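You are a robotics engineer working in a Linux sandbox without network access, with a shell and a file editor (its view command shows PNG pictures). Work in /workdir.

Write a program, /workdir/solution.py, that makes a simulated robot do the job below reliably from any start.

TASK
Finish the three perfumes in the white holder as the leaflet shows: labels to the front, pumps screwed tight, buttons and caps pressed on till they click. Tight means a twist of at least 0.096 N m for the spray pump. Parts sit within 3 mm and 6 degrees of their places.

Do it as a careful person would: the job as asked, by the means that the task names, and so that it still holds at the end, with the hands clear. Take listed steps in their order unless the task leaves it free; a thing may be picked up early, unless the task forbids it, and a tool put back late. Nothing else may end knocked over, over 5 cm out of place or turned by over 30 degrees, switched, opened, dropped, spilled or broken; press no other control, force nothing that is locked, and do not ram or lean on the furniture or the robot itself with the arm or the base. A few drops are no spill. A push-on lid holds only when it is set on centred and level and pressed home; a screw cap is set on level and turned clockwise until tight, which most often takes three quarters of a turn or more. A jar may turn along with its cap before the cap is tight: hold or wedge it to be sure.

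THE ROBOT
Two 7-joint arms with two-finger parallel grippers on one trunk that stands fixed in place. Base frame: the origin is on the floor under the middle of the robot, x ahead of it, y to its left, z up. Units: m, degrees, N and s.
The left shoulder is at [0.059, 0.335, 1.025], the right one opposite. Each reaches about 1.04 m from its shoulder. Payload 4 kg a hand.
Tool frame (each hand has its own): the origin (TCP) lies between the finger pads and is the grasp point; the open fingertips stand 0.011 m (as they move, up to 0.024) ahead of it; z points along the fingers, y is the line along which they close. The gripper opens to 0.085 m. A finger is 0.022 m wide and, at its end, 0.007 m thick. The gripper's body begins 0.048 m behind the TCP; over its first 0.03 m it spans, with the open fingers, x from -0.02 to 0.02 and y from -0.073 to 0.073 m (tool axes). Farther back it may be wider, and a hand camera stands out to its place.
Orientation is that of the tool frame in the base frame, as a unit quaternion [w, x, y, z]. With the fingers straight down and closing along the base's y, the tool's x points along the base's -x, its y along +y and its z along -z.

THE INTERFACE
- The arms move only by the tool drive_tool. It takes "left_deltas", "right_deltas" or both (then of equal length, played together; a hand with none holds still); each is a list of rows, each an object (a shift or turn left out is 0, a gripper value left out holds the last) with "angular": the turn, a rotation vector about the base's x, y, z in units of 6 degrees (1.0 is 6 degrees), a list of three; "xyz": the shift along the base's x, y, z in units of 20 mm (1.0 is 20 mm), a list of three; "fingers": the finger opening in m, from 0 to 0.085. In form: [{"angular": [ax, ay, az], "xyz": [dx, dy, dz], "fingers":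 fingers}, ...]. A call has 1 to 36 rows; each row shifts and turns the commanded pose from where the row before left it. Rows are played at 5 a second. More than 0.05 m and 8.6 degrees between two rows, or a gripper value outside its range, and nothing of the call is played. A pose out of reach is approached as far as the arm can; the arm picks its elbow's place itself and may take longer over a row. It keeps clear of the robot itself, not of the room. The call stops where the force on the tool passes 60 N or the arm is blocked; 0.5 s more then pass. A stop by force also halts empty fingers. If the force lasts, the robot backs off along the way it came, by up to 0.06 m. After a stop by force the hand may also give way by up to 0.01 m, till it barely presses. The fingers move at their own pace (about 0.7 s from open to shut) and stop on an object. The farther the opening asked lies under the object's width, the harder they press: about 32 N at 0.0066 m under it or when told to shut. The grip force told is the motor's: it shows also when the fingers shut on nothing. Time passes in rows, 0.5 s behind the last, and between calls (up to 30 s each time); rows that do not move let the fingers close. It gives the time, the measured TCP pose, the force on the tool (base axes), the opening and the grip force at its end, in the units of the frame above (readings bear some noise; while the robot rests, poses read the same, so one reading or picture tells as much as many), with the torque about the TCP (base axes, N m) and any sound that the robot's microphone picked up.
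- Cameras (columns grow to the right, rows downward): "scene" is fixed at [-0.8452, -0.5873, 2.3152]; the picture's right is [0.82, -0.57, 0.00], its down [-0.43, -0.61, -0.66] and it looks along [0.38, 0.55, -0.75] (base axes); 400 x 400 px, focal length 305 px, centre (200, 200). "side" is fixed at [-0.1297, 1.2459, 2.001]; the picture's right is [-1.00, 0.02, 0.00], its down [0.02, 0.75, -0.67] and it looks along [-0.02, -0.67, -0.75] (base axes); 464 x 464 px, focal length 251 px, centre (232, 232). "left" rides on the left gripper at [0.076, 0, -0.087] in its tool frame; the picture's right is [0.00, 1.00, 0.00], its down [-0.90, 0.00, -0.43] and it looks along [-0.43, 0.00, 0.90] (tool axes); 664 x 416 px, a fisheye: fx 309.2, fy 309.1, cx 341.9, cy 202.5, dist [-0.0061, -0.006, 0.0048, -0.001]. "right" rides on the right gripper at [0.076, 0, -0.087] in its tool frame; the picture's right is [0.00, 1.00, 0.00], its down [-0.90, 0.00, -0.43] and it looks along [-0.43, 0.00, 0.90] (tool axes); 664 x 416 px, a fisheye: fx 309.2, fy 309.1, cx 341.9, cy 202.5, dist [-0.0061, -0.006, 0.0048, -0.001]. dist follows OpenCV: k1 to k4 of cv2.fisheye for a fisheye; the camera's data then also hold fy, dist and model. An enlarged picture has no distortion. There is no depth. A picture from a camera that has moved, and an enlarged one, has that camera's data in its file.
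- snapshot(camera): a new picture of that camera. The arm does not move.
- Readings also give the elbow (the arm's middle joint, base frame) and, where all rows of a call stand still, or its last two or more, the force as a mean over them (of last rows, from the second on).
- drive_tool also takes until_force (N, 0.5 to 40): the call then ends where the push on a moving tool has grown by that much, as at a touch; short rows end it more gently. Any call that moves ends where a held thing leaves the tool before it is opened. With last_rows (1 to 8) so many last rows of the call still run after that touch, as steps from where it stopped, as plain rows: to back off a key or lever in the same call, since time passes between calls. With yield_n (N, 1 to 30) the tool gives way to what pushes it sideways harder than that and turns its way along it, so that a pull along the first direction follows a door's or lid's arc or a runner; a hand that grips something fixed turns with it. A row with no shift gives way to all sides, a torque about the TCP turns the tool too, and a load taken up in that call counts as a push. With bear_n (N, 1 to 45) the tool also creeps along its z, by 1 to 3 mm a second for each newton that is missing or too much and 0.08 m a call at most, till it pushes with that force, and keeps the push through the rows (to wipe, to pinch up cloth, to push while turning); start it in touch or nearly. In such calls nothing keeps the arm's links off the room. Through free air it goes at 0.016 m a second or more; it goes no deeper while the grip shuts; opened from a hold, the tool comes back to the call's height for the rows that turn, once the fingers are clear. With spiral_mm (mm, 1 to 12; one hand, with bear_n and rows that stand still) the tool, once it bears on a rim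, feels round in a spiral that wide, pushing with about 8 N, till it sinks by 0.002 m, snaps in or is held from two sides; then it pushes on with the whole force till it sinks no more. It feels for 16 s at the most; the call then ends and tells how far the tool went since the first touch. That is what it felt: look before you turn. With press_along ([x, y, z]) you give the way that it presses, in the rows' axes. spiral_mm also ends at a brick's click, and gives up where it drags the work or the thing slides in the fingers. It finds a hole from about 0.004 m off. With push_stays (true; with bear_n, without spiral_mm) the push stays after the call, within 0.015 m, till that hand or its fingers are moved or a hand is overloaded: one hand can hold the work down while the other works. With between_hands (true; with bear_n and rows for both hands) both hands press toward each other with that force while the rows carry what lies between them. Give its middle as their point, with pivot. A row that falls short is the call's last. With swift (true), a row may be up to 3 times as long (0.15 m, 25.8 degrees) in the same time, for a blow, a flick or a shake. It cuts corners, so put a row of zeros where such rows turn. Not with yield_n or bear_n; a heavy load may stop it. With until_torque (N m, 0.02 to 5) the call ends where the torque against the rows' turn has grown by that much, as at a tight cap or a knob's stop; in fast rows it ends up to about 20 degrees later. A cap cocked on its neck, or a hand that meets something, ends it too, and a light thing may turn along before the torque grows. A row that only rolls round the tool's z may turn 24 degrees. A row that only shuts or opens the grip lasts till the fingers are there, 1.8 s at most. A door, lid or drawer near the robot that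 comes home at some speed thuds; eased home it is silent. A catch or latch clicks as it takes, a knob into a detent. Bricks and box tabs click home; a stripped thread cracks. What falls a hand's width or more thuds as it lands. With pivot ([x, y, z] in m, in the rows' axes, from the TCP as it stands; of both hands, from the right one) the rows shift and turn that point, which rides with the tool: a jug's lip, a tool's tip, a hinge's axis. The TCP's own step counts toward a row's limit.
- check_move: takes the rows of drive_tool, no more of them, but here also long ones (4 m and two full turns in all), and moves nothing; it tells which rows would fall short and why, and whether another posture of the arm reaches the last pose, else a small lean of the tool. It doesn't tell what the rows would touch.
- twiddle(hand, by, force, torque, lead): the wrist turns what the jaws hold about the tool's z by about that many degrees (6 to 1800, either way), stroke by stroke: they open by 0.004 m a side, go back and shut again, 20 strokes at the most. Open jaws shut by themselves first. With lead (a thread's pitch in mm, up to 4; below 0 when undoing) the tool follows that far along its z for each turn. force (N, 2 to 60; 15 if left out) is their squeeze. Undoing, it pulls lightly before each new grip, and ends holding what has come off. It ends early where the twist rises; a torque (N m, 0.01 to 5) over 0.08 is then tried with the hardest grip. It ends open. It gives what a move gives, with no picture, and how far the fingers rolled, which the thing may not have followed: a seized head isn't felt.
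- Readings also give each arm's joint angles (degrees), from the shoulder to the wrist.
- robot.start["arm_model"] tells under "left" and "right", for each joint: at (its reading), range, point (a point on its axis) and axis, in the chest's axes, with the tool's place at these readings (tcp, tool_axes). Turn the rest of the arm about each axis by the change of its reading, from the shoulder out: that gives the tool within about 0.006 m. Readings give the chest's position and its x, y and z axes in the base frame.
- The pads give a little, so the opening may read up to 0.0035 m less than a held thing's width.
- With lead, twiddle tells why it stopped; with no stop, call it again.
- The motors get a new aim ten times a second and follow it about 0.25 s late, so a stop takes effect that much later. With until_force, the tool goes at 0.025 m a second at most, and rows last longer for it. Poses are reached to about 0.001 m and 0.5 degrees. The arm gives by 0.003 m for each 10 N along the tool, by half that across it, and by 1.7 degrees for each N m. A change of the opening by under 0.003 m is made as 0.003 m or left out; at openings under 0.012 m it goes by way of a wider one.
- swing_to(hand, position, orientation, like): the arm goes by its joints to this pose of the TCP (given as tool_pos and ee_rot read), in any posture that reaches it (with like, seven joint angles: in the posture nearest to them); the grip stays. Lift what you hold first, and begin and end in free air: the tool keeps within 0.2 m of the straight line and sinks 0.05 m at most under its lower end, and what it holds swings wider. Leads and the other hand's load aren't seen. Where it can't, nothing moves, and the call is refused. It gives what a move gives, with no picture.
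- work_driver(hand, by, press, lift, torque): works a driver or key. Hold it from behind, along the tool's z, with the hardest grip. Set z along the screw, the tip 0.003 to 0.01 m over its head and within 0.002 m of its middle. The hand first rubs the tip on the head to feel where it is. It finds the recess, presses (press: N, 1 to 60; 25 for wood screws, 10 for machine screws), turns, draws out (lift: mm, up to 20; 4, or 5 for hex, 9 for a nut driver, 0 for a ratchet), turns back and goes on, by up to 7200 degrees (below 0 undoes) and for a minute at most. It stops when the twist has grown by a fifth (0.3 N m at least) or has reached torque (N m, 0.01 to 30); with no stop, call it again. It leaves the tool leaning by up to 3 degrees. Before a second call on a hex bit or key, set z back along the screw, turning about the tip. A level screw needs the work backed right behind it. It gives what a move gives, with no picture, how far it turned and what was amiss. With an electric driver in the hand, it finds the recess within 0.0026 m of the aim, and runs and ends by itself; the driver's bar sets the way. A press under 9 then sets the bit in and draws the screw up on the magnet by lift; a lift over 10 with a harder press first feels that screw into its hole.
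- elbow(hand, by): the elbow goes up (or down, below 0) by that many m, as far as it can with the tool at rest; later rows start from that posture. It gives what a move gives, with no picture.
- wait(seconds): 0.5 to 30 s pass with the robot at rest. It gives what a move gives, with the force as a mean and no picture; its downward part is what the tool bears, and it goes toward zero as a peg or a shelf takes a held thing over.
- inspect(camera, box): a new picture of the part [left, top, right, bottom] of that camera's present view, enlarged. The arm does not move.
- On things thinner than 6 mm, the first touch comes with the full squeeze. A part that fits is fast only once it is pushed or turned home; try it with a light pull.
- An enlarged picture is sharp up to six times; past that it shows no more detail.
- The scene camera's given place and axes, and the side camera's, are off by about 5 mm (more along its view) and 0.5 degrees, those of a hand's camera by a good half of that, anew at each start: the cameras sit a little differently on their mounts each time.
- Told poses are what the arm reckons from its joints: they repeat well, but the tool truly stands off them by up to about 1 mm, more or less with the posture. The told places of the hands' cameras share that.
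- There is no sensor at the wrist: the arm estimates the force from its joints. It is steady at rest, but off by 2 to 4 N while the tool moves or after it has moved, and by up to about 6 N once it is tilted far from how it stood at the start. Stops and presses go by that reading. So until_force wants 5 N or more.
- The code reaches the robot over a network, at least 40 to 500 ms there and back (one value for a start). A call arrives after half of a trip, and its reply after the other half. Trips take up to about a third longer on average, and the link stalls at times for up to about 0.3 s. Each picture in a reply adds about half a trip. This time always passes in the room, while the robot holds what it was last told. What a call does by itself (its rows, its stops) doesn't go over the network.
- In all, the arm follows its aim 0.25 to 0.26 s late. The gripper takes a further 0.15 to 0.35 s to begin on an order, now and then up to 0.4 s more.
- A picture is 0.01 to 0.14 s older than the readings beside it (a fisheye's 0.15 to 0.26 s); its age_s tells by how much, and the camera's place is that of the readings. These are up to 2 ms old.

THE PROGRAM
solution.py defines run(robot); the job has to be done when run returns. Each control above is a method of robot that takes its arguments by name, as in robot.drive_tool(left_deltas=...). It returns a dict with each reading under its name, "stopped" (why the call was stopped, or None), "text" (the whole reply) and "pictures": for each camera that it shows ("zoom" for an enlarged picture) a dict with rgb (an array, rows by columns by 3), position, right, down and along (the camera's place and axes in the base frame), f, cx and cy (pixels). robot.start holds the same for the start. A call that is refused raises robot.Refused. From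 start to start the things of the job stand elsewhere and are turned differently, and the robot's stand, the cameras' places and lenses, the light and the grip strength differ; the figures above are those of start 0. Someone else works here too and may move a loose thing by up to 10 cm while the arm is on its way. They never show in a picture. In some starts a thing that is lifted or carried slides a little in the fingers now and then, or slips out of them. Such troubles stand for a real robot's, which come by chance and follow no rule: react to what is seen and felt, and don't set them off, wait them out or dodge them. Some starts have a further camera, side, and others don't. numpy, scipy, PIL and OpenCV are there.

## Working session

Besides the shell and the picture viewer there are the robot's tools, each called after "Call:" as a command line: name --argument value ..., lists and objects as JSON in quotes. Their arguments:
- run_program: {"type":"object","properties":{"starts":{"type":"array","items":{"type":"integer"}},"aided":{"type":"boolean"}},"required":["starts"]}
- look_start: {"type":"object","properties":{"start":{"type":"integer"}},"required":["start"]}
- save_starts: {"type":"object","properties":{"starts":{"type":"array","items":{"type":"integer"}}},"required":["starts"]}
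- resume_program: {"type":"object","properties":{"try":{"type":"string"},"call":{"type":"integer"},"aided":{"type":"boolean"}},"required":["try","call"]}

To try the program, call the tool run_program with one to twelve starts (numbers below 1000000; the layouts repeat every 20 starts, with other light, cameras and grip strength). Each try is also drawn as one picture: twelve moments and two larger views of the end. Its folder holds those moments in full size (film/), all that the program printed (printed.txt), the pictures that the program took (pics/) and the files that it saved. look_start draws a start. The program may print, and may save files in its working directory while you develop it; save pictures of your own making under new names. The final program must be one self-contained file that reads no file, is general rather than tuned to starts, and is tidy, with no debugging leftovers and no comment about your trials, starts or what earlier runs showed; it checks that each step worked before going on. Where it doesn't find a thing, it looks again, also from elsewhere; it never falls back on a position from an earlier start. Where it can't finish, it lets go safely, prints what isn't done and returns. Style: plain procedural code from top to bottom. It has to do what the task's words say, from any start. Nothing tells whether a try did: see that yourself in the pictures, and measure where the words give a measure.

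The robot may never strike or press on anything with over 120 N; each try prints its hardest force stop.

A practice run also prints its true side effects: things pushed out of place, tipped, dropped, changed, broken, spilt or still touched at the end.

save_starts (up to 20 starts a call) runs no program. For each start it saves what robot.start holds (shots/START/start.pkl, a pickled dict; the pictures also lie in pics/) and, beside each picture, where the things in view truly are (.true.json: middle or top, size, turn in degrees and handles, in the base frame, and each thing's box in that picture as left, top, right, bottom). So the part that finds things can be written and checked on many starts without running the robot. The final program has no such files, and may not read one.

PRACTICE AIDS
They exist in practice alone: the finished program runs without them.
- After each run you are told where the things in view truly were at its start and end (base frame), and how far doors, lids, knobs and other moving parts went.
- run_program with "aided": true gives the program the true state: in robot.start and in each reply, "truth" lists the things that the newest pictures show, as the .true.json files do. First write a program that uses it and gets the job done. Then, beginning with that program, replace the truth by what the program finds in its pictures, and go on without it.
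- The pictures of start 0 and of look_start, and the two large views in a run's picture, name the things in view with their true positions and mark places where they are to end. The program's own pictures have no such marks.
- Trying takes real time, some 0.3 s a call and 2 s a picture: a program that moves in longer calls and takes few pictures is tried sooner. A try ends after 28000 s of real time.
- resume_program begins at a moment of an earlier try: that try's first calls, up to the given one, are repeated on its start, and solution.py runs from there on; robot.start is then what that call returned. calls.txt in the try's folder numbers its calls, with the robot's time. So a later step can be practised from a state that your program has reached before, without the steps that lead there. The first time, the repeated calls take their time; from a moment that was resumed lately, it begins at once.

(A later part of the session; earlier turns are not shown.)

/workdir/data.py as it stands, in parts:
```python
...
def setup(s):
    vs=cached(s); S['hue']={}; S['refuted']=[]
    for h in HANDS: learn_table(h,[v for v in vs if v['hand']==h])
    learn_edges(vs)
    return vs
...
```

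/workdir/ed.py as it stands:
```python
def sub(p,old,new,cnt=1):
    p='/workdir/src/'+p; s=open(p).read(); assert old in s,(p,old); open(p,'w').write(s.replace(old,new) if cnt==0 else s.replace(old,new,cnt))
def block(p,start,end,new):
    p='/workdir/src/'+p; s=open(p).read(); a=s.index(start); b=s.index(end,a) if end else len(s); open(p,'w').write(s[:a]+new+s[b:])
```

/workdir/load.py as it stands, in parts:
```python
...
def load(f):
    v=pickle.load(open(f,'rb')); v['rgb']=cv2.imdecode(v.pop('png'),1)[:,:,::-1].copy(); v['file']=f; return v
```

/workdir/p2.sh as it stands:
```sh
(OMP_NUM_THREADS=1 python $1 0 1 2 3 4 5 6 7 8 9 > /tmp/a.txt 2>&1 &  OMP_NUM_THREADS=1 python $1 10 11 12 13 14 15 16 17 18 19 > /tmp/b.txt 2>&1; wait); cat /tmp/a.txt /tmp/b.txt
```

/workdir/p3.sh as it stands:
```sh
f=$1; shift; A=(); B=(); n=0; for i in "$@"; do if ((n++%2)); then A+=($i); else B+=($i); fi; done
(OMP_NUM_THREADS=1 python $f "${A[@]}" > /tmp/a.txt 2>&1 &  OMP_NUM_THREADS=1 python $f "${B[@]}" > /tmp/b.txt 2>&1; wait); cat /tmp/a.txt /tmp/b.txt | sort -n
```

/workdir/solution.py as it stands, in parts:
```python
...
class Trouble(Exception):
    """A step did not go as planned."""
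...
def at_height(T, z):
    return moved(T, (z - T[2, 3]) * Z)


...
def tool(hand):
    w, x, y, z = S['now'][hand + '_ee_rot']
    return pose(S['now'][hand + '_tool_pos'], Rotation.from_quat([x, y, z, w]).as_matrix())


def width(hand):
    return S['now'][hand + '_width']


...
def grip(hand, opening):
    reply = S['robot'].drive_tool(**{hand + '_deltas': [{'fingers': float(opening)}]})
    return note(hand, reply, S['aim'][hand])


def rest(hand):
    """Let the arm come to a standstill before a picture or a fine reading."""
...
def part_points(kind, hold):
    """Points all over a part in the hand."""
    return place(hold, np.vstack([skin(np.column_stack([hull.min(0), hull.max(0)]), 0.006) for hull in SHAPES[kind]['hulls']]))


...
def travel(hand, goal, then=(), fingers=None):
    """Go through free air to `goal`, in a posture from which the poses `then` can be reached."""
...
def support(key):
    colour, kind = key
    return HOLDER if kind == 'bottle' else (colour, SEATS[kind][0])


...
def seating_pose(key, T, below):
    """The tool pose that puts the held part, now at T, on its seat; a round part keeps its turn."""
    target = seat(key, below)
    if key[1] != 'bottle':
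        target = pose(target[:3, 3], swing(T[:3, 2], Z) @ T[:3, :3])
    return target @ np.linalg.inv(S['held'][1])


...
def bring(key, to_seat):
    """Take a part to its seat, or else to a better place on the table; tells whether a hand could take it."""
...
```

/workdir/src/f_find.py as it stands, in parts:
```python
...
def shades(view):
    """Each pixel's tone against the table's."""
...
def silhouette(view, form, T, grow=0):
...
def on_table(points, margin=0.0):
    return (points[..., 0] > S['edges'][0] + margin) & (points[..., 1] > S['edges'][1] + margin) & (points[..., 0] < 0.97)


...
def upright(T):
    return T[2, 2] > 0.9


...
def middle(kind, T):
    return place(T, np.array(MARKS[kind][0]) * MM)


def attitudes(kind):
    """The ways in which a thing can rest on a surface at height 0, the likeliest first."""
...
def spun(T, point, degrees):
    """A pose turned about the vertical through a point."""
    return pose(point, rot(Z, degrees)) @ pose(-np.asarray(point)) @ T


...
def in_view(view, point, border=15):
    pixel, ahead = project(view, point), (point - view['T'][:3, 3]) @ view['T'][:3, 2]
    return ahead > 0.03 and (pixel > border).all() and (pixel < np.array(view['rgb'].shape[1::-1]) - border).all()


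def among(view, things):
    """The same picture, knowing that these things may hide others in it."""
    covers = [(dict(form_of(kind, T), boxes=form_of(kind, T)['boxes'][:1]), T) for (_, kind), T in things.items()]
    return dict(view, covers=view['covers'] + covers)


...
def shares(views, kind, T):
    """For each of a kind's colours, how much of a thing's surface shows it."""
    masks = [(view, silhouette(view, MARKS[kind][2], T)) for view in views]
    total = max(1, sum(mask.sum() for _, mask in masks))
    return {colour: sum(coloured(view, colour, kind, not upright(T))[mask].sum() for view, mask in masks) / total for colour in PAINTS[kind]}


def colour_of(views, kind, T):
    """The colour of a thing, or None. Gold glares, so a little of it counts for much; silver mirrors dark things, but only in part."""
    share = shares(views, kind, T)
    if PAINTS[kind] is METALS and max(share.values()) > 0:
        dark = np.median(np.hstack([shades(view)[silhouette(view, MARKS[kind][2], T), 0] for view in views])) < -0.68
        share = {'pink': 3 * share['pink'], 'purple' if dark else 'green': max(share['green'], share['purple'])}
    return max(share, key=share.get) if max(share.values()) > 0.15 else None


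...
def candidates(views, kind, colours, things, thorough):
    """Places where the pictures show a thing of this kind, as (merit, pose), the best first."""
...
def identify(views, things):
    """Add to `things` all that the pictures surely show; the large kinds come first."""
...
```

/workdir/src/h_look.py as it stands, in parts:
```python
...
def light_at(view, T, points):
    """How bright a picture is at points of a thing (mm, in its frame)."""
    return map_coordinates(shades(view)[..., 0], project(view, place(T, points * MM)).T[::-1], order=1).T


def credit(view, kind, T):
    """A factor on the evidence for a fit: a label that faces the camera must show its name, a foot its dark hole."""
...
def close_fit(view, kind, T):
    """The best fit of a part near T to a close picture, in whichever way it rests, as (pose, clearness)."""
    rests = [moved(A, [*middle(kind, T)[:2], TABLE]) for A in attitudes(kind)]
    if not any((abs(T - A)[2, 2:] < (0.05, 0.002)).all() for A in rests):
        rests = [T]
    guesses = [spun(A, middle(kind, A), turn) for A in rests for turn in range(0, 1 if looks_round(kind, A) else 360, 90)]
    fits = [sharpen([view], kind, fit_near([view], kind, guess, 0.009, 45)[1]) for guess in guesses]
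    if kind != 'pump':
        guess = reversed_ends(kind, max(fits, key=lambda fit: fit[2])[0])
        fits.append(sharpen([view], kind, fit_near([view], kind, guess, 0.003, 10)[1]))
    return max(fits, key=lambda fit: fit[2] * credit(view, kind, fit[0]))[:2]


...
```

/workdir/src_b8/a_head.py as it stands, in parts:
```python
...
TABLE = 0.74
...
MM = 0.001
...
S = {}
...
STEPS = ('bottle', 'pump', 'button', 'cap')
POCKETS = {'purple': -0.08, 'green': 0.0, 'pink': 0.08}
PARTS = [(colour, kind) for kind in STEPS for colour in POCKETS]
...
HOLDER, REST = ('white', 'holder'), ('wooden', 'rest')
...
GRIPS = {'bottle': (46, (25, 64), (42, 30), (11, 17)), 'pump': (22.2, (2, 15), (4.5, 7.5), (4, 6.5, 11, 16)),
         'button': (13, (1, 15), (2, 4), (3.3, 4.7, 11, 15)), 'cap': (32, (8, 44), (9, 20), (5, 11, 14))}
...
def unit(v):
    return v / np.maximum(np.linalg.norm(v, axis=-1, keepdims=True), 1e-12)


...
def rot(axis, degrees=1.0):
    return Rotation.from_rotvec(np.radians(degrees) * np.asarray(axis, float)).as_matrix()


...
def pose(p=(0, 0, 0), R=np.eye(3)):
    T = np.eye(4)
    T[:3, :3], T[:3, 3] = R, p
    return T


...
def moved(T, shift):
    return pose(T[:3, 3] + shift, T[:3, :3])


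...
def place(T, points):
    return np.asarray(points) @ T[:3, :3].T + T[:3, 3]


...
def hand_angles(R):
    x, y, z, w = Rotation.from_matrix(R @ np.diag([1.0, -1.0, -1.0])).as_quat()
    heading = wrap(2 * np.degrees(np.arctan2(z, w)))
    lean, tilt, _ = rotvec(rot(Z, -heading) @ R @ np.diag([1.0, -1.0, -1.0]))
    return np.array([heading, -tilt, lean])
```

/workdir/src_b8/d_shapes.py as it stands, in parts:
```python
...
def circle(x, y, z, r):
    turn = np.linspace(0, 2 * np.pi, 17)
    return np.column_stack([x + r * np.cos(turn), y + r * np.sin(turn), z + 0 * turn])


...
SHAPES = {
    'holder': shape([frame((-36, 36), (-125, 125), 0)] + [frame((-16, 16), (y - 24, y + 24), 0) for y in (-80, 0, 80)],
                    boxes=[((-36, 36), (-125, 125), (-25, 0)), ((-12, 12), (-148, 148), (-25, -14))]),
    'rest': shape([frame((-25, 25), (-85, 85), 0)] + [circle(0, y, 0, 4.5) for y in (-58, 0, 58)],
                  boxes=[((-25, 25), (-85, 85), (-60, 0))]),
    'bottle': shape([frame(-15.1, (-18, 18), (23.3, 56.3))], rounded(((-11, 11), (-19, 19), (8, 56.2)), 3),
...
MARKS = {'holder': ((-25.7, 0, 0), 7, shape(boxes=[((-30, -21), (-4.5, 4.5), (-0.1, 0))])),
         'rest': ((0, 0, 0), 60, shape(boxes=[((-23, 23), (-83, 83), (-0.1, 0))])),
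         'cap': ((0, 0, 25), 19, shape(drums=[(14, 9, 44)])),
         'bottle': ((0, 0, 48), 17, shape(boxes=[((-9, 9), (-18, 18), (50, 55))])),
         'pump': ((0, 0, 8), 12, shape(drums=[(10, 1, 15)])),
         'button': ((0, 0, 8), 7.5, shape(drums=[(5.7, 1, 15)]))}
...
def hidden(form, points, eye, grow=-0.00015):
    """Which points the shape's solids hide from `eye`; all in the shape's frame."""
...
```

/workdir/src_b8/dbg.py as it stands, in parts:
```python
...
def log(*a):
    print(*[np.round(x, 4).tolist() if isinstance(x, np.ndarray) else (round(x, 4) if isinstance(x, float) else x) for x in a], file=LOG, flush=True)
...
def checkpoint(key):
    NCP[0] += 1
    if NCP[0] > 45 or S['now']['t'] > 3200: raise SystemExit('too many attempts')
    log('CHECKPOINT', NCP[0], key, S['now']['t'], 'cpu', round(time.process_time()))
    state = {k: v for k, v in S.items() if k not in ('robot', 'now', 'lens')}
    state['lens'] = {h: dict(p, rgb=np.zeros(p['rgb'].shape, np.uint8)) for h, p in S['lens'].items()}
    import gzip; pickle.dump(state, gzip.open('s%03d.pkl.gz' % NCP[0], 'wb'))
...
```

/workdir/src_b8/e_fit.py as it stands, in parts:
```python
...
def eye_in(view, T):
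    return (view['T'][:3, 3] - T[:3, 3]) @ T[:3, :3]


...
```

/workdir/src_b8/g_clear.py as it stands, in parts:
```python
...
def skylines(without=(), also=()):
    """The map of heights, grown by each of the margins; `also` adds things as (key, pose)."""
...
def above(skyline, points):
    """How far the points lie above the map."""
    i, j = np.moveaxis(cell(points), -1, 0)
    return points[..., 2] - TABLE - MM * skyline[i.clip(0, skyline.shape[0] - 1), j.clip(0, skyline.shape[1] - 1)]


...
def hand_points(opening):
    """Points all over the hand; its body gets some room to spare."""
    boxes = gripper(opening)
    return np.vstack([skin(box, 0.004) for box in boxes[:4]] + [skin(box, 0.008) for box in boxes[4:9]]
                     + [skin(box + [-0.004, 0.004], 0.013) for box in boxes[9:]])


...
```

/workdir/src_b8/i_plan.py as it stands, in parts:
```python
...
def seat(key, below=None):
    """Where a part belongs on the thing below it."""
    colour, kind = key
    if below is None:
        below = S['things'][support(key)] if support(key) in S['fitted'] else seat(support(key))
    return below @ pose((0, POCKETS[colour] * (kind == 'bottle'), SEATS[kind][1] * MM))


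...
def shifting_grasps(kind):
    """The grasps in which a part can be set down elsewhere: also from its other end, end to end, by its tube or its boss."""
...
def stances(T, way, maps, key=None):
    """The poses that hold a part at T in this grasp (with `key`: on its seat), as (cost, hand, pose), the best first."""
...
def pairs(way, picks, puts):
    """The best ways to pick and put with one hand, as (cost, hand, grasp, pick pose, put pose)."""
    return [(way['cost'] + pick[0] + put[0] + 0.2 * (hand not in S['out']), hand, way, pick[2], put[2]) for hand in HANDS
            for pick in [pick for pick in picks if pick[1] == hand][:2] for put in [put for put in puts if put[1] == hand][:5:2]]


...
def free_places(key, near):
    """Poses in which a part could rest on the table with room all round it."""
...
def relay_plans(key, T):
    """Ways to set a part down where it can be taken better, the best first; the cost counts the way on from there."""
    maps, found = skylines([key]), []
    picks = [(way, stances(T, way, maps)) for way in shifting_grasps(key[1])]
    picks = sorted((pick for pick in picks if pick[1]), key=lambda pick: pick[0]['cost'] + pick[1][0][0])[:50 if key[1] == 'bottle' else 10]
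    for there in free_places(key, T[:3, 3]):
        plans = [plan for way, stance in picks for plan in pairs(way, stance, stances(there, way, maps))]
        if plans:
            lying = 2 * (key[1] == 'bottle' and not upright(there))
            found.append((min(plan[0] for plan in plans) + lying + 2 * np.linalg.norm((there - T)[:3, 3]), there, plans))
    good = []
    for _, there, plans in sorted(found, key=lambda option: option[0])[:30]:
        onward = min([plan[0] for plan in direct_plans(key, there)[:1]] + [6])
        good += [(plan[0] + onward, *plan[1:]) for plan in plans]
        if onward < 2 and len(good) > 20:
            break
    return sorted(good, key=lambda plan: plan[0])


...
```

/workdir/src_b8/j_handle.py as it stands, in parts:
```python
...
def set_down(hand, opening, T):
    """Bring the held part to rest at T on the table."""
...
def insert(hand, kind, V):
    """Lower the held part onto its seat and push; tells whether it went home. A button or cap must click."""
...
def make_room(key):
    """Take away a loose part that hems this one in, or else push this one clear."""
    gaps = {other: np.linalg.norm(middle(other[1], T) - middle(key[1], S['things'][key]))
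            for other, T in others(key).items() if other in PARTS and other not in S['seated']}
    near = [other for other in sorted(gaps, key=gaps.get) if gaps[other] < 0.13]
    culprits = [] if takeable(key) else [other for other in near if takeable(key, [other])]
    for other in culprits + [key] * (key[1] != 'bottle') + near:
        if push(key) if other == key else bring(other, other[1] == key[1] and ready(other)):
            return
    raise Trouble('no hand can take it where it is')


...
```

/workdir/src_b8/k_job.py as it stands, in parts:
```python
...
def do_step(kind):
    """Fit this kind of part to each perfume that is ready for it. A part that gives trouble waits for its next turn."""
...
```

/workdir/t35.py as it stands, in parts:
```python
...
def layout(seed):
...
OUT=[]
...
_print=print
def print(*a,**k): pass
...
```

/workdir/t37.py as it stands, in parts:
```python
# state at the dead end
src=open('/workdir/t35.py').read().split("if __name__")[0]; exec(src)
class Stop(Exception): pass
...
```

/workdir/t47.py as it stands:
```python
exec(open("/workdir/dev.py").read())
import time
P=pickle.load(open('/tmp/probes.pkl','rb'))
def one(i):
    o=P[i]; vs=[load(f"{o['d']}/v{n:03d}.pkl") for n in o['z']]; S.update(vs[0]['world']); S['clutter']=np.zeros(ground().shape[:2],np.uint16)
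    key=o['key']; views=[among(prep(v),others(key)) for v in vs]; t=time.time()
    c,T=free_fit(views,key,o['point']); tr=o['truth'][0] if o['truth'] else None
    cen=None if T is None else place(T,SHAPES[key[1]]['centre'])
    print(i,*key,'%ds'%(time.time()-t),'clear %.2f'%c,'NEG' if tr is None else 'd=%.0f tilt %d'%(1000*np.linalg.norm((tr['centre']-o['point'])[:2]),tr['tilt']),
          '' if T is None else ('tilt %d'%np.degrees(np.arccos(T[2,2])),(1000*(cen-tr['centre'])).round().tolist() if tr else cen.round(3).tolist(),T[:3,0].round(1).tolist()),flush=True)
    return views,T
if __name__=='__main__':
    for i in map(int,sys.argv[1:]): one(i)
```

View /workdir/view/a.png

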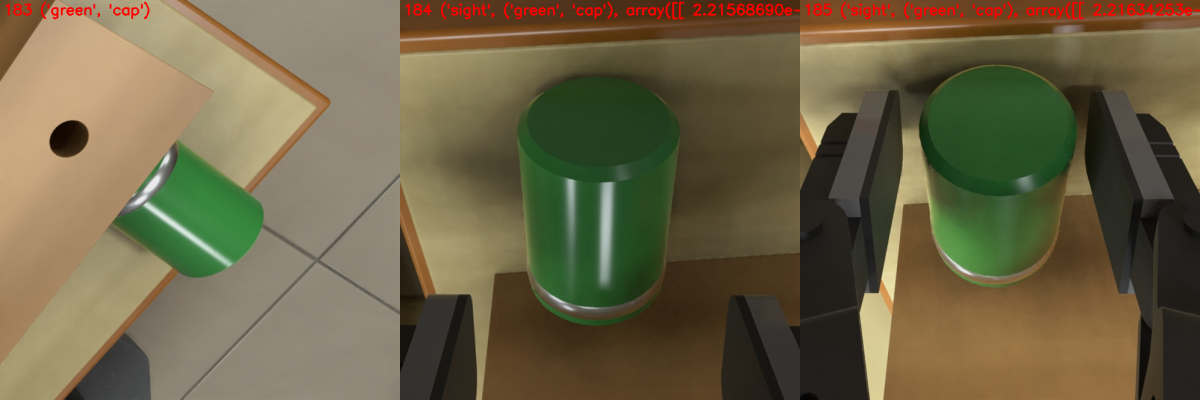

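```bash
cd /workdir && cat > /tmp/e3.py <<'EOF'
import sys; sys.path.insert(0,'/workdir')
from ed import *
block('h_look.py', "def credit(view, kind, T):", "def close_fit(", '''def credit(view, kind, T):
    """A factor on the evidence for a fit: a label that faces the camera must show its name, a foot its dark hole."""
    eye, spot = unit(eye_in(view, T)), place(T, np.array([(-15, 0, 42)]) * MM * (kind == 'bottle'))
    if any(hidden(form, place(np.linalg.inv(where), spot), eye_in(view, where))[0] for form, where in view['covers']):
        return 1.0
    if kind == 'bottle' and eye[0] < -0.2:
        y, z = np.meshgrid(np.arange(-14, 14.1, 0.5), np.r_[39:46:0.5, 48:52:0.5])
        bands = np.split(light_at(view, T, np.dstack([0 * y - 15.1, y, z])), [14])
        name, blank = (np.percentile(abs(np.diff(band)), 70) for band in bands)
        return np.clip((name - blank) / 0.012, 0.6, 1.6)
    if kind in ('button', 'cap') and eye[2] < -0.3:
        hole, rim = (light_at(view, T, circle(0, 0, 0, share * GRIPS[kind][0] / 2)) for share in (0.25, 0.85))
        return np.clip((np.median(rim) - np.percentile(hole, 25)) / 0.4, 0.6, 1.6)
    return 1.0


''')
EOF
python /tmp/e3.py
cat > t59.py <<'EOF'
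exec(open("/workdir/dev.py").read())
import gzip,time
S.update(pickle.load(gzip.open('runs/033_start74/s017.pkl.gz','rb')))
key=('green','cap'); T=S['things'][key]
T=moved(attitudes('cap')[2],[0.56,0.175,TABLE]); S['things'][key]=T
maps=skylines([key])
picks=[(way,stances(T,way,maps)) for way in shifting_grasps('cap')]
picks=sorted((p for p in picks if p[1]),key=lambda p:p[0]['cost']+p[1][0][0]); print(len(picks))
there=free_places(key,T[:3,3])
for n,(w,st) in enumerate(picks[:60]):
    best=min([p[0] for t in there[:9] for p in pairs(w,st,stances(t,w,maps))]+[99])
    print(n,'%.2f'%(w['cost']+st[0][0]),hand_angles(st[0][2][:3,:3]).round(),w['opening'],(1000*w['G'][:3,3]).round(),'%.1f'%best)
EOF
python t59.py | head -64 | awk 'NR<14 || $NF!="99.0"' | head -40; cat t35.py
```

```text
78
0 0.00 [-30.   0.  -0.] 0.043 [ 0. -0. 14.] 99.0
1 0.00 [-30.   0.  -0.] 0.043 [ 0. -0.  3.] 99.0
2 0.03 [-30.   0.  -0.] 0.043 [ 3. -0. 14.] 99.0
3 0.03 [-30.   0.  -0.] 0.043 [ 3. -0.  3.] 99.0
4 0.06 [-15.   0.  -0.] 0.043 [-6. -0. 14.] 99.0
5 0.06 [-15.   0.  -0.] 0.043 [-6. -0.  3.] 99.0
6 0.09 [45. 20. -0.] 0.043 [-7. -0. 11.] 99.0
7 0.10 [-60. -20.   0.] 0.043 [ 7. -0. 11.] 99.0
8 0.12 [45. 20. -0.] 0.043 [-4. -0. 11.] 99.0
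9 0.13 [-60. -20.   0.] 0.043 [ 4. -0. 11.] 99.0
10 0.13 [45. 20. -0.] 0.043 [-4. -0.  0.] 99.0
11 0.13 [-30. -20.  -0.] 0.043 [ 4. -0.  0.] 99.0
16 0.41 [-75. -40.  -0.] 0.043 [12. -0. 12.] 1.1
18 0.41 [-75. -40.  -0.] 0.043 [ 9. -0. 12.] 1.1
19 0.43 [-75. -40.  -0.] 0.043 [ 9. -0.  1.] 1.2
21 0.63 [-75. -40.  -0.] 0.043 [12. -0.  1.] 1.4
30 0.80 [45. 60. -0.] 0.043 [-12.  -0.  16.] 1.2
31 0.81 [45. 60. -0.] 0.043 [-12.  -0.   5.] 1.2
36 0.86 [45. 60. -0.] 0.043 [-15.  -0.  16.] 1.3
37 0.89 [45. 60. -0.] 0.043 [-15.  -0.   5.] 1.3
44 1.04 [45. 70. -0.] 0.043 [-12.  -0.   8.] 1.3
47 1.11 [-75. -40.  -0.] 0.038 [12. -0. 12.] 1.8
48 1.11 [45. 70. -0.] 0.043 [-15.  -0.   8.] 1.4
50 1.11 [-75. -40.  -0.] 0.038 [ 9. -0. 12.] 1.8
51 1.13 [-75. -40.  -0.] 0.038 [ 9. -0.  1.] 1.9
53 1.33 [-75. -40.  -0.] 0.038 [12. -0.  1.] 2.1
54 1.50 [45. 60. -0.] 0.038 [-12.  -0.  16.] 1.9
55 1.51 [45. 60. -0.] 0.038 [-12.  -0.   5.] 1.9
56 1.56 [45. 60. -0.] 0.038 [-15.  -0.  16.] 2.0
57 1.59 [45. 60. -0.] 0.038 [-15.  -0.   5.] 2.0
# random layouts, planner only
exec(open("/workdir/dev.py").read())
import time
def outline2(k,T):
    out=[]
    for hl in SHAPES[k[1]]['hulls']:
        h=cv2.convexHull(place(T,hl)[:,:2].astype(np.float32))[:,0]; out.append(h)
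    return out
def layout(seed):
    r=np.random.default_rng(seed); w=pickle.load(open(f'/tmp/world{seed%20}.pkl','rb')); H=w['things'][HOLDER]; hy=H[1,3]
    S.clear(); S.update(w); S['things']=th={HOLDER:H}
    def put(key,A,xr,yr,gap,turn=180):
        sky=skylines(); fixed=skylines([k for k in th if k not in(HOLDER,REST)])[0]>0; loose=(skylines([HOLDER,REST])[3]>0)
        for _ in range(3000):
            p=np.array([r.uniform(*xr),hy+r.uniform(*yr),TABLE]); T=spun(moved(A,p),p,r.uniform(-turn,turn))
            m=np.zeros(fixed.shape,np.uint8)
            for hl in SHAPES[key[1]]['hulls']: cv2.fillConvexPoly(m,cv2.convexHull(cell(place(T,hl))[:,::-1].astype(np.int32)),1)
            big=cv2.dilate(m,np.ones((2*gap+1,)*2))>0
            if not (fixed&(m>0)).any() and not (loose&big).any() and on_table(place(T,SHAPES[key[1]]['corners']),0.0).all(): th[key]=T; return
        raise Exception(key)
    put(REST,attitudes('rest')[0],(0.54,0.70),(-0.35,-0.21),1,26)
    for c,yr in (('green',(-0.13,0.32)),('pink',(-0.02,0.37)),('purple',(0.08,0.4))): put((c,'bottle'),attitudes('bottle')[0],(0.52,0.85 if r.random()<0.3 else 0.78),yr,12)
    holes=list(r.permutation([-0.058,0,0.058]))
    for c,p,xr,yr in (('purple',0.9,(0.53,0.7),(-0.35,-0.16)),('pink',0.55,(0.53,0.75),(-0.43,-0.16)),('green',0.2,(0.53,0.65),(-0.24,-0.09))):
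        if r.random()<p: th[c,'pump']=th[REST]@pose(holes.pop()*Y)
        else: put((c,'pump'),attitudes('pump')[0],xr,yr,4)
    for c,yr in (('green',(-0.19,0.04)),('pink',(-0.14,0.12)),('purple',(-0.02,0.22))): put((c,'button'),attitudes('button')[int(r.random()<0.3)],(0.51,0.67),yr,10)
    for c in POCKETS: put((c,'cap'),attitudes('cap')[0],(0.51,0.82),(-0.41,0.07),5)
    S.update(shoulder={'left':np.array([0.059,0.335,1.025]),'right':np.array([0.059,-0.335,1.025])},out={'left'},fitted={HOLDER},seated=set(),searches=collections.Counter(),rolled={},held=None,aim={h:np.eye(4) for h in HANDS})
class R:
    class Refused(Exception): pass
OUT=[]
def locate(key): pass
def use(hand): S['out']={hand}
def travel(*a): return True
def pick(hand,key,way,U): S['key']=key; S['w']=way['span']; OUT.append('%s%s'%(key[0][:2],key[1][:2]))
def put_in_place(hand,key,opening,T): S['things'][key]=seat(key); S['seated'].add(key); OUT[-1]+=':%.1f'%LAST[0]
def set_down(hand,opening,T): S['things'][S['key']]=T; OUT[-1]+=':R%.1f/%d'%(LAST[0],S['w']*1000); return True
def push(key):
    p=push_plans(key)
    if p: S['things'][key]=moved(S['things'][key],p[0][3]); OUT.append('%s%s:P!'%(key[0][:2],key[1][:2]))
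    return bool(p)
def confirm(*a): pass
def screw(*a): pass
def free_hands(): pass
def checkpoint(*a): pass
LAST=[0]
def log(*a):
    if a[0]=='plan': LAST[0]=a[2]
    if a[0]=='TROUBLE': OUT.append('T!')
_print=print
def print(*a,**k): pass
def picture(name):
    im=cv2.applyColorMap(np.clip(np.sqrt(skylines()[0])*15,0,255).astype(np.uint8),cv2.COLORMAP_TURBO)[100:750,250:1500][::-1,::-1].copy()
    for (c,kind),T in S['things'].items():
        i,j=cell(middle(kind,T)); cv2.putText(im,c[:2],(int(im.shape[1]-(j-250))+10,int(750-i)-10),0,0.7,(255,255,255),2)
    cv2.imwrite(name,im)
if __name__=='__main__':
  for seed in (range(int(sys.argv[1]),int(sys.argv[2])) if len(sys.argv)==3 else map(int,sys.argv[1:])):
    layout(seed); S['robot']=R; OUT.clear(); t=time.time()
    look_ahead(); OUT.append('|!')
    for kind in STEPS: do_step(kind)
    left=[k for k in PARTS if k not in S['fitted']]
    _print(seed,'%ds'%(time.time()-t),'FAIL' if left else 'ok',' '.join(o for o in OUT if 'R' in o or '!' in o or float(o.split(':')[1])>3.3),left or '',flush=True)
```

```bash
cd /workdir && python - <<'EOF'
from ed import *
sub('i_plan.py', "[:50 if key[1] == 'bottle' else 10]", "[:50]")
EOF
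cat > t60.py <<'EOF'
src=open('/workdir/t35.py').read().split("if __name__")[0]; exec(src)
def check_label(*a): pass
def find_missing(): pass
cases=[(k,a) for k in ('cap','button') for a in (1,2)]+[('bottle',a) for a in (1,2,3,4)]
for seed in map(int,sys.argv[1:]):
    layout(seed); S['robot']=R; r=np.random.default_rng(seed); kind,a=cases[seed%len(cases)]; key=('green',kind)
    for k in PARTS:
        if k!=key and STEPS.index(k[1])<=STEPS.index(kind): S['things'][k]=seat(k); S['fitted'].add(k); S['seated'].add(k)
    sky=skylines([key])[3]
    while True:
        p=np.array([r.uniform(0.52,0.8),S['things'][HOLDER][1,3]+r.uniform(-0.35,0.3),TABLE]); T=spun(moved(attitudes(kind)[a],p),p,r.uniform(0,360))
        c=place(T,SHAPES[kind]['corners'])
        if (above(sky,c*[1,1,0]+[0,0,TABLE+0.001])>0).all() and on_table(c).all(): break
    S['things'][key]=T; OUT.clear(); t=time.time(); do_step(kind)
    _print(seed,kind,a,p[:2].round(2),'%ds'%(time.time()-t),'ok' if key in S['fitted'] else 'FAIL',' '.join(OUT),flush=True)
EOF
time bash p3.sh t60.py $(seq 0 23)
```

```text
0 cap 1 [0.7  0.06] 5s ok grca:0.3
1 cap 2 [0.66 0.3 ] 16s ok grca:R2.9/32 grca:0.9
2 button 1 [ 0.59 -0.23] 2s ok grbu:0.9
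3 button 2 [ 0.54 -0.06] 148s FAIL grbu:P! grbu:P! grbu:P! grbu:P! grbu:P! grbu:P! grbu:P! grbu:P!
4 bottle 1 [0.54 0.02] 7s ok grbo:R3.4/46 grbo:0.7
5 bottle 2 [0.75 0.25] 3s ok grbo:4.0
6 bottle 3 [0.62 0.27] 5s ok grbo:R2.4/30 grbo:0.2
7 bottle 4 [0.7  0.26] 5s ok grbo:R2.4/30 grbo:0.3
8 cap 1 [0.61 0.42] 4s ok grca:0.0
9 cap 2 [ 0.76 -0.13] 13s ok grca:R3.5/32 grca:1.0
10 button 1 [ 0.79 -0.24] 10s ok grbu:3.6
11 button 2 [0.56 0.2 ] 109s FAIL grbu:P! grbu:P! grbu:P! grbu:P! grbu:P! grbu:P! grbu:P! grbu:P!
12 bottle 1 [0.59 0.39] 8s ok grbo:R2.2/46 grbo:0.0
13 bottle 2 [0.76 0.29] 2s ok grbo:R3.8/46 grbo:1.8
14 bottle 3 [ 0.75 -0.03] 35s FAIL puca:R3.5/32 pica:R3.1/46 T! T! T! T! T! T!
15 bottle 4 [0.71 0.26] 18s ok grbo:R5.1/30 grbo:R2.3/30 grbo:0.2
16 cap 1 [0.62 0.08] 4s ok grca:0.2
17 cap 2 [ 0.76 -0.11] 17s ok grca:R4.0/32 grca:1.4
18 button 1 [0.63 0.25] 4s ok grbu:0.6
19 button 2 [0.64 0.28] 90s FAIL grbu:P! grbu:P! grbu:P! grbu:P! grbu:P! grbu:P! grbu:P! grbu:P!
20 bottle 1 [0.55 0.52] 9s ok grbo:R2.7/46 grbo:0.1
21 bottle 2 [0.54 0.09] 2s ok grbo:R5.4/46 grbo:1.5
22 bottle 3 [0.76 0.12] 8s ok grbo:R2.7/30 grbo:0.3
23 bottle 4 [0.55 0.21] 5s ok grbo:R2.0/30 grbo:0.0
real	7m26.259s
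user	7m10.008s
sys	0m4.189s
```

```bash
cd /workdir && cat > t61.py <<'EOF'
src=open('/workdir/t35.py').read().split("if __name__")[0]; exec(src)
layout(11); key=('green','button')
for k in PARTS:
    if k!=key and STEPS.index(k[1])<=2: S['things'][k]=seat(k); S['fitted'].add(k); S['seated'].add(k)
T=moved(attitudes('button')[2],[0.56,0.2,TABLE]); S['things'][key]=T
maps=skylines([key])
picks=[(way,stances(T,way,maps)) for way in shifting_grasps('button')]
picks=sorted((p for p in picks if p[1]),key=lambda p:p[0]['cost']+p[1][0][0]); _print(len(picks))
there=free_places(key,T[:3,3])
for n,(w,st) in enumerate(picks[:90]):
    if w['opening']<0.021: continue
    best=min([p[0] for t in there[:9] for p in pairs(w,st,stances(t,w,maps))]+[99])
    L=[place(there[0]@pose(R=rot(Z,s))@w['G'],hand_points(w['opening']))[:,2].min()-TABLE for s in (0,180)]
    _print(n,'%.2f'%(w['cost']+st[0][0]),hand_angles(st[0][2][:3,:3]).round(),w['opening'],(1000*w['G'][:3,3]).round(),'%.1f'%best,np.round(1000*np.array(L),1))
EOF
python t61.py
```

```text
60
0 0.35 [-15.   0.  -0.] 0.024 [  0.  -0. -10.] 99.0 [-57.5 -97.5]
1 0.39 [-15.   0.  -0.] 0.024 [  4.  -0. -10.] 99.0 [ -53.5 -101.5]
2 0.41 [-15.   0.  -0.] 0.024 [ -6.  -0. -10.] 99.0 [-63.8 -91.2]
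3 0.42 [-15.   0.  -0.] 0.024 [ -8.  -0. -10.] 99.0 [-65.2 -89.8]
4 0.68 [-15.   0.  -0.] 0.024 [  0.  -0. -12.] 99.0 [-57.5 -97.5]
5 0.72 [-15.   0.  -0.] 0.024 [  4.  -0. -12.] 99.0 [ -53.5 -101.5]
6 0.74 [-15.   0.  -0.] 0.024 [ -6.  -0. -12.] 99.0 [-63.8 -91.2]
7 0.76 [-15.   0.  -0.] 0.024 [ -8.  -0. -12.] 99.0 [-65.2 -89.8]
8 0.84 [-15.  20.  -0.] 0.024 [ -4.  -0. -13.] 99.0 [-185.2  -60.5]
9 0.85 [-60. -20.   0.] 0.024 [  4.  -0. -13.] 99.0 [ -19.2 -185.2]
13 1.12 [-15.  20.  -0.] 0.024 [ -8.  -0. -13.] 99.0 [-189.2  -56.5]
15 1.13 [-60. -20.   0.] 0.024 [  8.  -0. -13.] 99.0 [ -15.2 -189.2]
16 1.16 [-15.  40.  -0.] 0.024 [ -9.  -0. -12.] 99.0 [-292.1  -13.3]
17 1.22 [-15.  20.  -0.] 0.024 [ -4.  -0. -15.] 99.0 [-185.2  -60.5]
18 1.22 [-60. -20.   0.] 0.024 [  4.  -0. -15.] 99.0 [ -19.2 -185.2]
19 1.28 [ 75. -40.  -0.] 0.024 [  9.  -0. -12.] 99.0 [  -8.2 -292.1]
21 1.41 [45. 60. -0.] 0.024 [-12.  -0.  -8.] 99.0 [-361.    -8.2]
25 1.53 [-15.  20.  -0.] 0.024 [ -8.  -0. -15.] 99.0 [-189.2  -56.5]
26 1.54 [-60. -20.   0.] 0.024 [  8.  -0. -15.] 99.0 [ -15.2 -189.2]
29 1.55 [-15.  40.  -0.] 0.024 [ -9.  -0. -14.] 99.0 [-292.1  -13.3]
30 1.56 [45. 60. -0.] 0.024 [-16.  -0.  -8.] 99.0 [-365.    -4.2]
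31 1.64 [-15.  20.  -0.] 0.024 [-14.  -0. -13.] 99.0 [-195.5  -50.2]
32 1.65 [-60. -20.   0.] 0.024 [ 14.  -0. -13.] 99.0 [  -8.9 -195.5]
33 1.67 [ 75. -40.  -0.] 0.024 [  9.  -0. -14.] 99.0 [  -8.2 -292.1]
34 1.71 [45. 60. -0.] 0.024 [-12.  -0. -10.] 99.0 [-361.    -8.2]
35 1.76 [-15.  20.  -0.] 0.024 [-15.  -0. -13.] 99.0 [-196.9  -48.8]
36 1.77 [-60. -20.   0.] 0.024 [ 15.  -0. -13.] 99.0 [  -7.5 -196.9]
37 1.79 [-15.  40.  -0.] 0.024 [-13.  -0. -12.] 99.0 [-296.1   -9.3]
41 1.91 [ 75. -40.  -0.] 0.024 [ 13.  -0. -12.] 99.0 [  -4.2 -296.1]
45 1.99 [45. 60. -0.] 0.024 [-16.  -0. -10.] 99.0 [-365.    -4.2]
```

```bash
cd /workdir && python - <<'EOF'
from ed import *
sub('i_plan.py', """    for there in free_places(key, T[:3, 3]):
        plans =""", """    # To lay down a button that stands on its head, the pads have to reach past it; it is let go just over the table.
    lift = 0.006 * (key[1] == 'button' and T[2, 2] < -0.9)
    for there in free_places(key, T[:3, 3]):
        there = moved(there, lift * Z)
        plans =""")
sub('h_look.py', "< (0.05, 0.002)).all()", "< (0.05, 0.007)).all()")
sub('j_handle.py', "    for other in culprits + [key] * (key[1] != 'bottle') + near:", "    for other in culprits + [key] * (key[1] != 'bottle' or not upright(S['things'][key])) + near:")
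EOF
python - <<'EOF'
s=open('/workdir/t60.py').read()
s=s.replace("def find_missing","_sd=set_down\ndef set_down(hand,opening,T):\n    g=place(T,SHAPES[S['key'][1]]['corners'])[:,2].min()-TABLE\n    return _sd(hand,opening,moved(T,-g*Z))\ndef find_missing")
open('/workdir/t60.py','w').write(s)
EOF
time bash p3.sh t60.py 3 11 19 14 27 35 30 38
```

```text
3 button 2 [ 0.54 -0.06] 24s ok grbu:R4.0/13 grbu:1.4
11 button 2 [0.56 0.2 ] 29s ok grbu:R4.0/13 grbu:1.5
14 bottle 3 [ 0.75 -0.03] 49s ok puca:R3.5/32 grbo:P! grbo:R5.9/30 grbo:R2.5/30 grbo:0.4
19 button 2 [0.64 0.28] 17s ok grbu:R4.0/13 grbu:1.6
27 button 2 [ 0.72 -0.12] 162s ok grbu:P! grbu:P! grbu:P! grbu:P! grbu:P! grbu:P! grbu:R7.6/13 grbu:1.3
30 bottle 3 [ 0.59 -0.09] 9s ok grbo:R2.5/30 grbo:0.3
35 button 2 [0.61 0.03] 42s ok grbu:P! grbu:R4.1/13 grbu:1.4
38 bottle 3 [0.7  0.39] 4s ok grbo:R2.1/30 grbo:0.0
real	3m40.679s
user	3m45.191s
sys	0m1.911s
```

```bash
cd /workdir; time bash p2.sh t8.py | cut -c1-150; python t45.py | tail -22
```

```text
0 14 14 8s 0.02s [] []
1 14 14 16s 0.04s [] []
2 13 14 28s 0.04s [] [(('pink', 'pump'), [0])]
3 14 14 11s 0.02s [('green', 'button', 681)] []
4 14 14 13s 0.02s [('pink', 'cap', 6)] []
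5 14 14 19s 0.02s [] []
6 14 14 22s 0.02s [] []
7 14 14 14s 0.02s [] []
8 14 14 10s 0.02s [] []
9 14 14 9s 0.02s [] []
10 13 14 17s 0.02s [] [(('pink', 'pump'), [0])]
11 14 14 10s 0.04s [] []
12 14 14 13s 0.02s [] []
13 13 14 21s 0.02s [('green', 'button', 7)] [(('green', 'button'), [0])]
14 13 14 15s 0.02s [] [(('purple', 'pump'), [0])]
15 14 14 11s 0.03s [] []
16 14 14 10s 0.02s [] []
17 14 14 18s 0.03s [('purple', 'cap', 5), ('green', 'bottle', 6)] []
18 14 14 12s 0.02s [] []
19 14 14 11s 0.02s [] []
35 2004 40 purple bottle d=68 [ 0.559 -0.231  0.755] 90
44 2005 18 purple bottle d=99 [0.555 0.081 0.755] 90
48 2005 174 pink bottle d=1 [0.661 0.128 0.804] 0
49 2005 186 purple bottle d=18 [0.595 0.227 0.762] 106
53 2006 18 purple bottle d=58 [ 0.598 -0.159  0.763] 90
54 2006 56 purple pump d=1 [ 0.56  -0.346  0.787] 0
55 2006 68 green pump d=35 [ 0.594 -0.193  0.757] 104
56 2006 103 green pump d=11 [ 0.665 -0.034  0.804] 12
63 2009 18 purple bottle d=26 [ 0.684 -0.063  0.784] 66
84 2010 26 purple bottle d=75 [ 0.608 -0.221  0.763] 90
85 2010 40 green bottle d=58 [ 0.621 -0.018  0.766] 119
93 2010 170 pink pump d=6 [0.707 0.047 0.804] 12
97 2010 215 purple pump d=21 [0.559 0.028 0.758] 106
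108 2011 129 pink bottle d=1 [0.681 0.316 0.804] 0
112 2011 160 green bottle d=0 [0.706 0.252 0.804] 0
113 2011 190 green pump d=99 [0.555 0.241 0.757] 104
115 2014 18 purple bottle d=0 [ 0.67  -0.017  0.804] 0
117 2014 70 green bottle d=68 [0.578 0.126 0.763] 90
118 2014 107 purple pump d=99 [ 0.59  -0.043  0.757] 104
119 2014 130 green pump d=60 [0.723 0.116 0.764] 123
124 2014 213 green pump d=63 [0.622 0.079 0.758] 106
133 71
real	2m33.902s
user	3m48.567s
sys	0m1.962s
```

```bash
cd /workdir && cat data.py | head -30; cat > t62.py <<'EOF'
from data import *
for s in [int(a) for a in sys.argv[1:]]:
    vs=setup(s); things={}; identify(vs,things)
    things={k:T for k,T in things.items() if k[1]!='button'}
    for m,T in candidates([among(v,things) for v in vs],'button',list(POCKETS),things,False):
        w=[v for v in vs if in_view(v,middle('button',T))]
        d=np.median(np.hstack([shades(view)[silhouette(view, MARKS['button'][2], T), 0] for view in w]))
        if m>0.4: print(s,'%.2f'%m,middle('button',T).round(3),{k:round(float(x),2) for k,x in shares(w,'button',T).items()},'%.2f'%d,colour_of(w,'button',T))
EOF
python t62.py 3
```

```text
from dev import *
import json
def tiles(s,run='019'):
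    vs=[load(f) for f in sorted(glob.glob(f'runs/{run}_start{s}/v*.pkl'))]
    S['fix']={h:np.eye(4) for h in HANDS}; info=[]
    for h in HANDS:
        v=[v for v in vs if v['tag']=='finger' and v['hand']==h][0]
        c=calibrate(h,prep(v)); info.append((h,round(c,2),np.round(S['fix'][h][:3,3]*1000,1).tolist(),np.round(rotvec(S['fix'][h][:3,:3]),2).tolist()))
    return [prep(v,S['fix'][v['hand']]) for v in vs if v['tag']=='tile'],info
def truth(s):
    out={}
    for f in glob.glob(f'shots/{s%20}/pics/*.true.json'):
        for t in json.load(open(f))['things']: out[(t['name'],tuple(t['centre']))]=t
    return list(out.values())
SETS=[(s,'019') for s in range(10)]+[(s,'008') for s in (10,13,16)]+[(11,'021')]+[(s,'022') for s in (12,14,15,17,18,19)]
if __name__=='__main__':
    for s,r in SETS:
        vs,info=tiles(s,r); print(s,info,len(truth(s)))
        pickle.dump([{k:x for k,x in v.items() if k not in('maps','covers')} for v in vs],open(f'/tmp/tiles{s}.pkl','wb'))
def cached(s): return [prep(v) for v in pickle.load(open(f'/tmp/tiles{s}.pkl','rb'))]
def setup(s):
    vs=cached(s); S['hue']={}; S['refuted']=[]
    for h in HANDS: learn_table(h,[v for v in vs if v['hand']==h])
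    learn_edges(vs)
    return vs
def axis_pose(c,d,half):
    d=unit(np.array(d,float)); x=unit(Z-d*d[2]); return pose(np.array(c)-half*d,np.column_stack([x,np.cross(d,x),d]))
def true_poses(s):
    out=[]
    for t in truth(s):
3 0.97 [0.59  0.13  0.748] {'pink': 0.66, 'green': 0.18, 'purple': 0.0} -0.37 pink
3 0.95 [0.557 0.194 0.746] {'pink': 0.0, 'green': 0.14, 'purple': 0.74} -0.89 purple
3 0.65 [0.607 0.873 0.746] {'pink': 0.0, 'green': 0.09, 'purple': 0.95} -0.71 purple
3 0.54 [0.56  0.873 0.747] {'pink': 0.0, 'green': 0.42, 'purple': 0.93} -0.58 green
3 0.53 [ 0.666 -0.057  0.747] {'pink': 0.0, 'green': 0.59, 'purple': 0.0} -0.05 green
```

```bash
cd /workdir && python - <<'EOF'
from ed import *
sub('f_find.py', "        share = {'pink': 3 * share['pink'], 'purple' if dark else 'green': max(share['green'], share['purple'])}\n",
 "        share = {'pink': 3 * share['pink'], 'green': share['green'] * (not dark), 'purple': share['purple'] * (1 if dark else 0.55)}\n")
EOF
python t62.py 3; python - <<'EOF'
import pickle
P=pickle.load(open('/tmp/probes.pkl','rb'))
print([(i,o['d'][-4:],o['key']) for i,o in enumerate(P) if '033' in o['d']])
print([i for i,o in enumerate(P) if not o['truth'] and o['key'][1]=='pump'])
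EOF
time bash p3.sh t47.py 54 55 56 93 97 113 118 119 124 126 127 128 129 130 131 132
```

```text
3 0.97 [0.59  0.13  0.748] {'pink': 0.66, 'green': 0.18, 'purple': 0.0} -0.37 pink
3 0.95 [0.557 0.194 0.746] {'pink': 0.0, 'green': 0.14, 'purple': 0.74} -0.89 purple
3 0.65 [0.607 0.873 0.746] {'pink': 0.0, 'green': 0.09, 'purple': 0.95} -0.71 purple
3 0.54 [0.56  0.873 0.747] {'pink': 0.0, 'green': 0.42, 'purple': 0.93} -0.58 purple
3 0.53 [ 0.666 -0.057  0.747] {'pink': 0.0, 'green': 0.59, 'purple': 0.0} -0.05 green
[(126, 'rt70', ('green', 'pump')), (127, 'rt70', ('green', 'pump')), (128, 'rt70', ('green', 'pump')), (129, 'rt70', ('green', 'pump')), (130, 'rt70', ('green', 'pump')), (131, 'rt70', ('green', 'pump')), (132, 'rt77', ('purple', 'button'))]
[11, 13, 16, 28, 31, 32, 33, 42, 43, 73, 74, 75, 76, 77, 78, 79, 80, 81, 82, 83, 92, 94, 98, 114, 120, 123, 126, 127, 128, 129, 130, 131]
54 purple pump 17s clear 0.56 d=1 tilt 0 ('tilt 0', [0.0, 0.0, 1.0], [-0.7, 0.7, -0.0])
55 green pump 25s clear 0.48 d=35 tilt 104 ('tilt 104', [0.0, -0.0, 2.0], [0.2, -0.2, 1.0])
56 green pump 28s clear 0.44 d=11 tilt 12 ('tilt 11', [0.0, -1.0, 2.0], [0.9, -0.3, -0.2])
93 pink pump 12s clear 0.48 d=6 tilt 12 ('tilt 11', [-1.0, 1.0, 1.0], [-0.5, 0.8, -0.2])
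97 purple pump 18s clear 0.54 d=21 tilt 106 ('tilt 106', [-0.0, 1.0, 0.0], [0.1, -0.2, 1.0])
113 green pump 32s clear 0.37 d=99 tilt 104 ('tilt 101', [-0.0, 1.0, -1.0], [0.2, -0.1, 1.0])
118 purple pump 20s clear 0.43 d=99 tilt 104 ('tilt 106', [-1.0, -1.0, 1.0], [0.3, 0.1, 1.0])
119 green pump 36s clear 0.47 d=60 tilt 123 ('tilt 122', [-0.0, -0.0, 1.0], [0.5, -0.3, 0.8])
124 green pump 39s clear 0.47 d=63 tilt 106 ('tilt 122', [101.0, 37.0, 7.0], [0.5, -0.3, 0.8])
126 green pump 29s clear 0.00 NEG 
127 green pump 32s clear 0.00 NEG 
128 green pump 24s clear 0.00 NEG 
129 green pump 28s clear 0.00 NEG 
130 green pump 29s clear 0.00 NEG 
131 green pump 33s clear 0.00 NEG 
132 purple button 4s clear 0.46 NEG ('tilt 94', [0.533, 0.209, 0.746], [-0.0, -0.1, 1.0])
real	3m38.316s
user	6m50.289s
sys	0m1.253s
```

```bash
cd /workdir && cat > src/x_flip.py <<'EOF'

# practice only: parts are set on their heads or let go early, to see how the program picks up from there
DROP = dict(done=set(), rng=None)
def rng():
    if DROP['rng'] is None: DROP['rng'] = np.random.default_rng(int(S['lens']['left']['rgb'].sum()))
    return DROP['rng']
_put = put_in_place
def put_in_place(hand, key, opening, T):
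    r = rng(); kind = key[1]
    if key in DROP['done'] or kind in ('cap', 'button') or key[0] != {'bottle': 'green', 'pump': 'pink'}[kind]:
        return _put(hand, key, opening, T)
    DROP['done'].add(key)
    points = np.vstack([hand_points(round(width(hand), 3)), part_points(kind, S['held'][1])])
    for _ in range(10):
        V = seating_pose(key, T, S['things'][support(key)])
        topple = kind == 'bottle' and r.random() < 0.5
        V = moved(V, np.array([-0.09 if topple else r.uniform(-0.06, 0.03), r.uniform(-0.04, 0.04), 0]))
        if topple: V = pose(V[:3, 3], rot(X, r.choice([-35, 35])) @ V[:3, :3])
        V = moved(V, (r.uniform(0.012, 0.025) - above(skylines()[-1], place(V, points)).min()) * Z)
        if travel(hand, V): break
    grip(hand, S['span'] + 0.006); rest(hand)
    log('DROP', key, (tool(hand) @ S['held'][1])[:3, 3], 'holder', S['things'][HOLDER][:3, 3])
    raise Trouble('dropped for practice')
_fit, _fp, _dp = fit, free_places, direct_plans
def fit(key):
    global free_places, direct_plans
    if key not in DROP['done'] and (key == ('green', 'cap') or (key[1] == 'button' and key[0] != 'pink')):
        DROP['done'].add(key)
        def free_places(key, near):
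            return [moved(attitudes(key[1])[2], np.r_[middle(key[1], T)[:2], TABLE + 0.008 * (key[1] == 'button')]) for T in _fp(key, near) if T[2, 2] > 0.9]
        direct_plans = lambda *a: []
        try: log('DROP flip', key, bring(key, False))
        finally: free_places, direct_plans = _fp, _dp
        if key[1] == 'button' and S['things'][key][2, 2] < -0.9: S['things'][key] = at_height(S['things'][key], TABLE + 0.016)
    _fit(key)
EOF
sed -i "s/S\['now'\]\['t'\] > 3200/S['now']['t'] > 4200/" src/dbg.py; ./build.sh src/x_flip.py; python -c "compile(open('solution.py').read(),'s','exec')"
```

```text
(no output)
```

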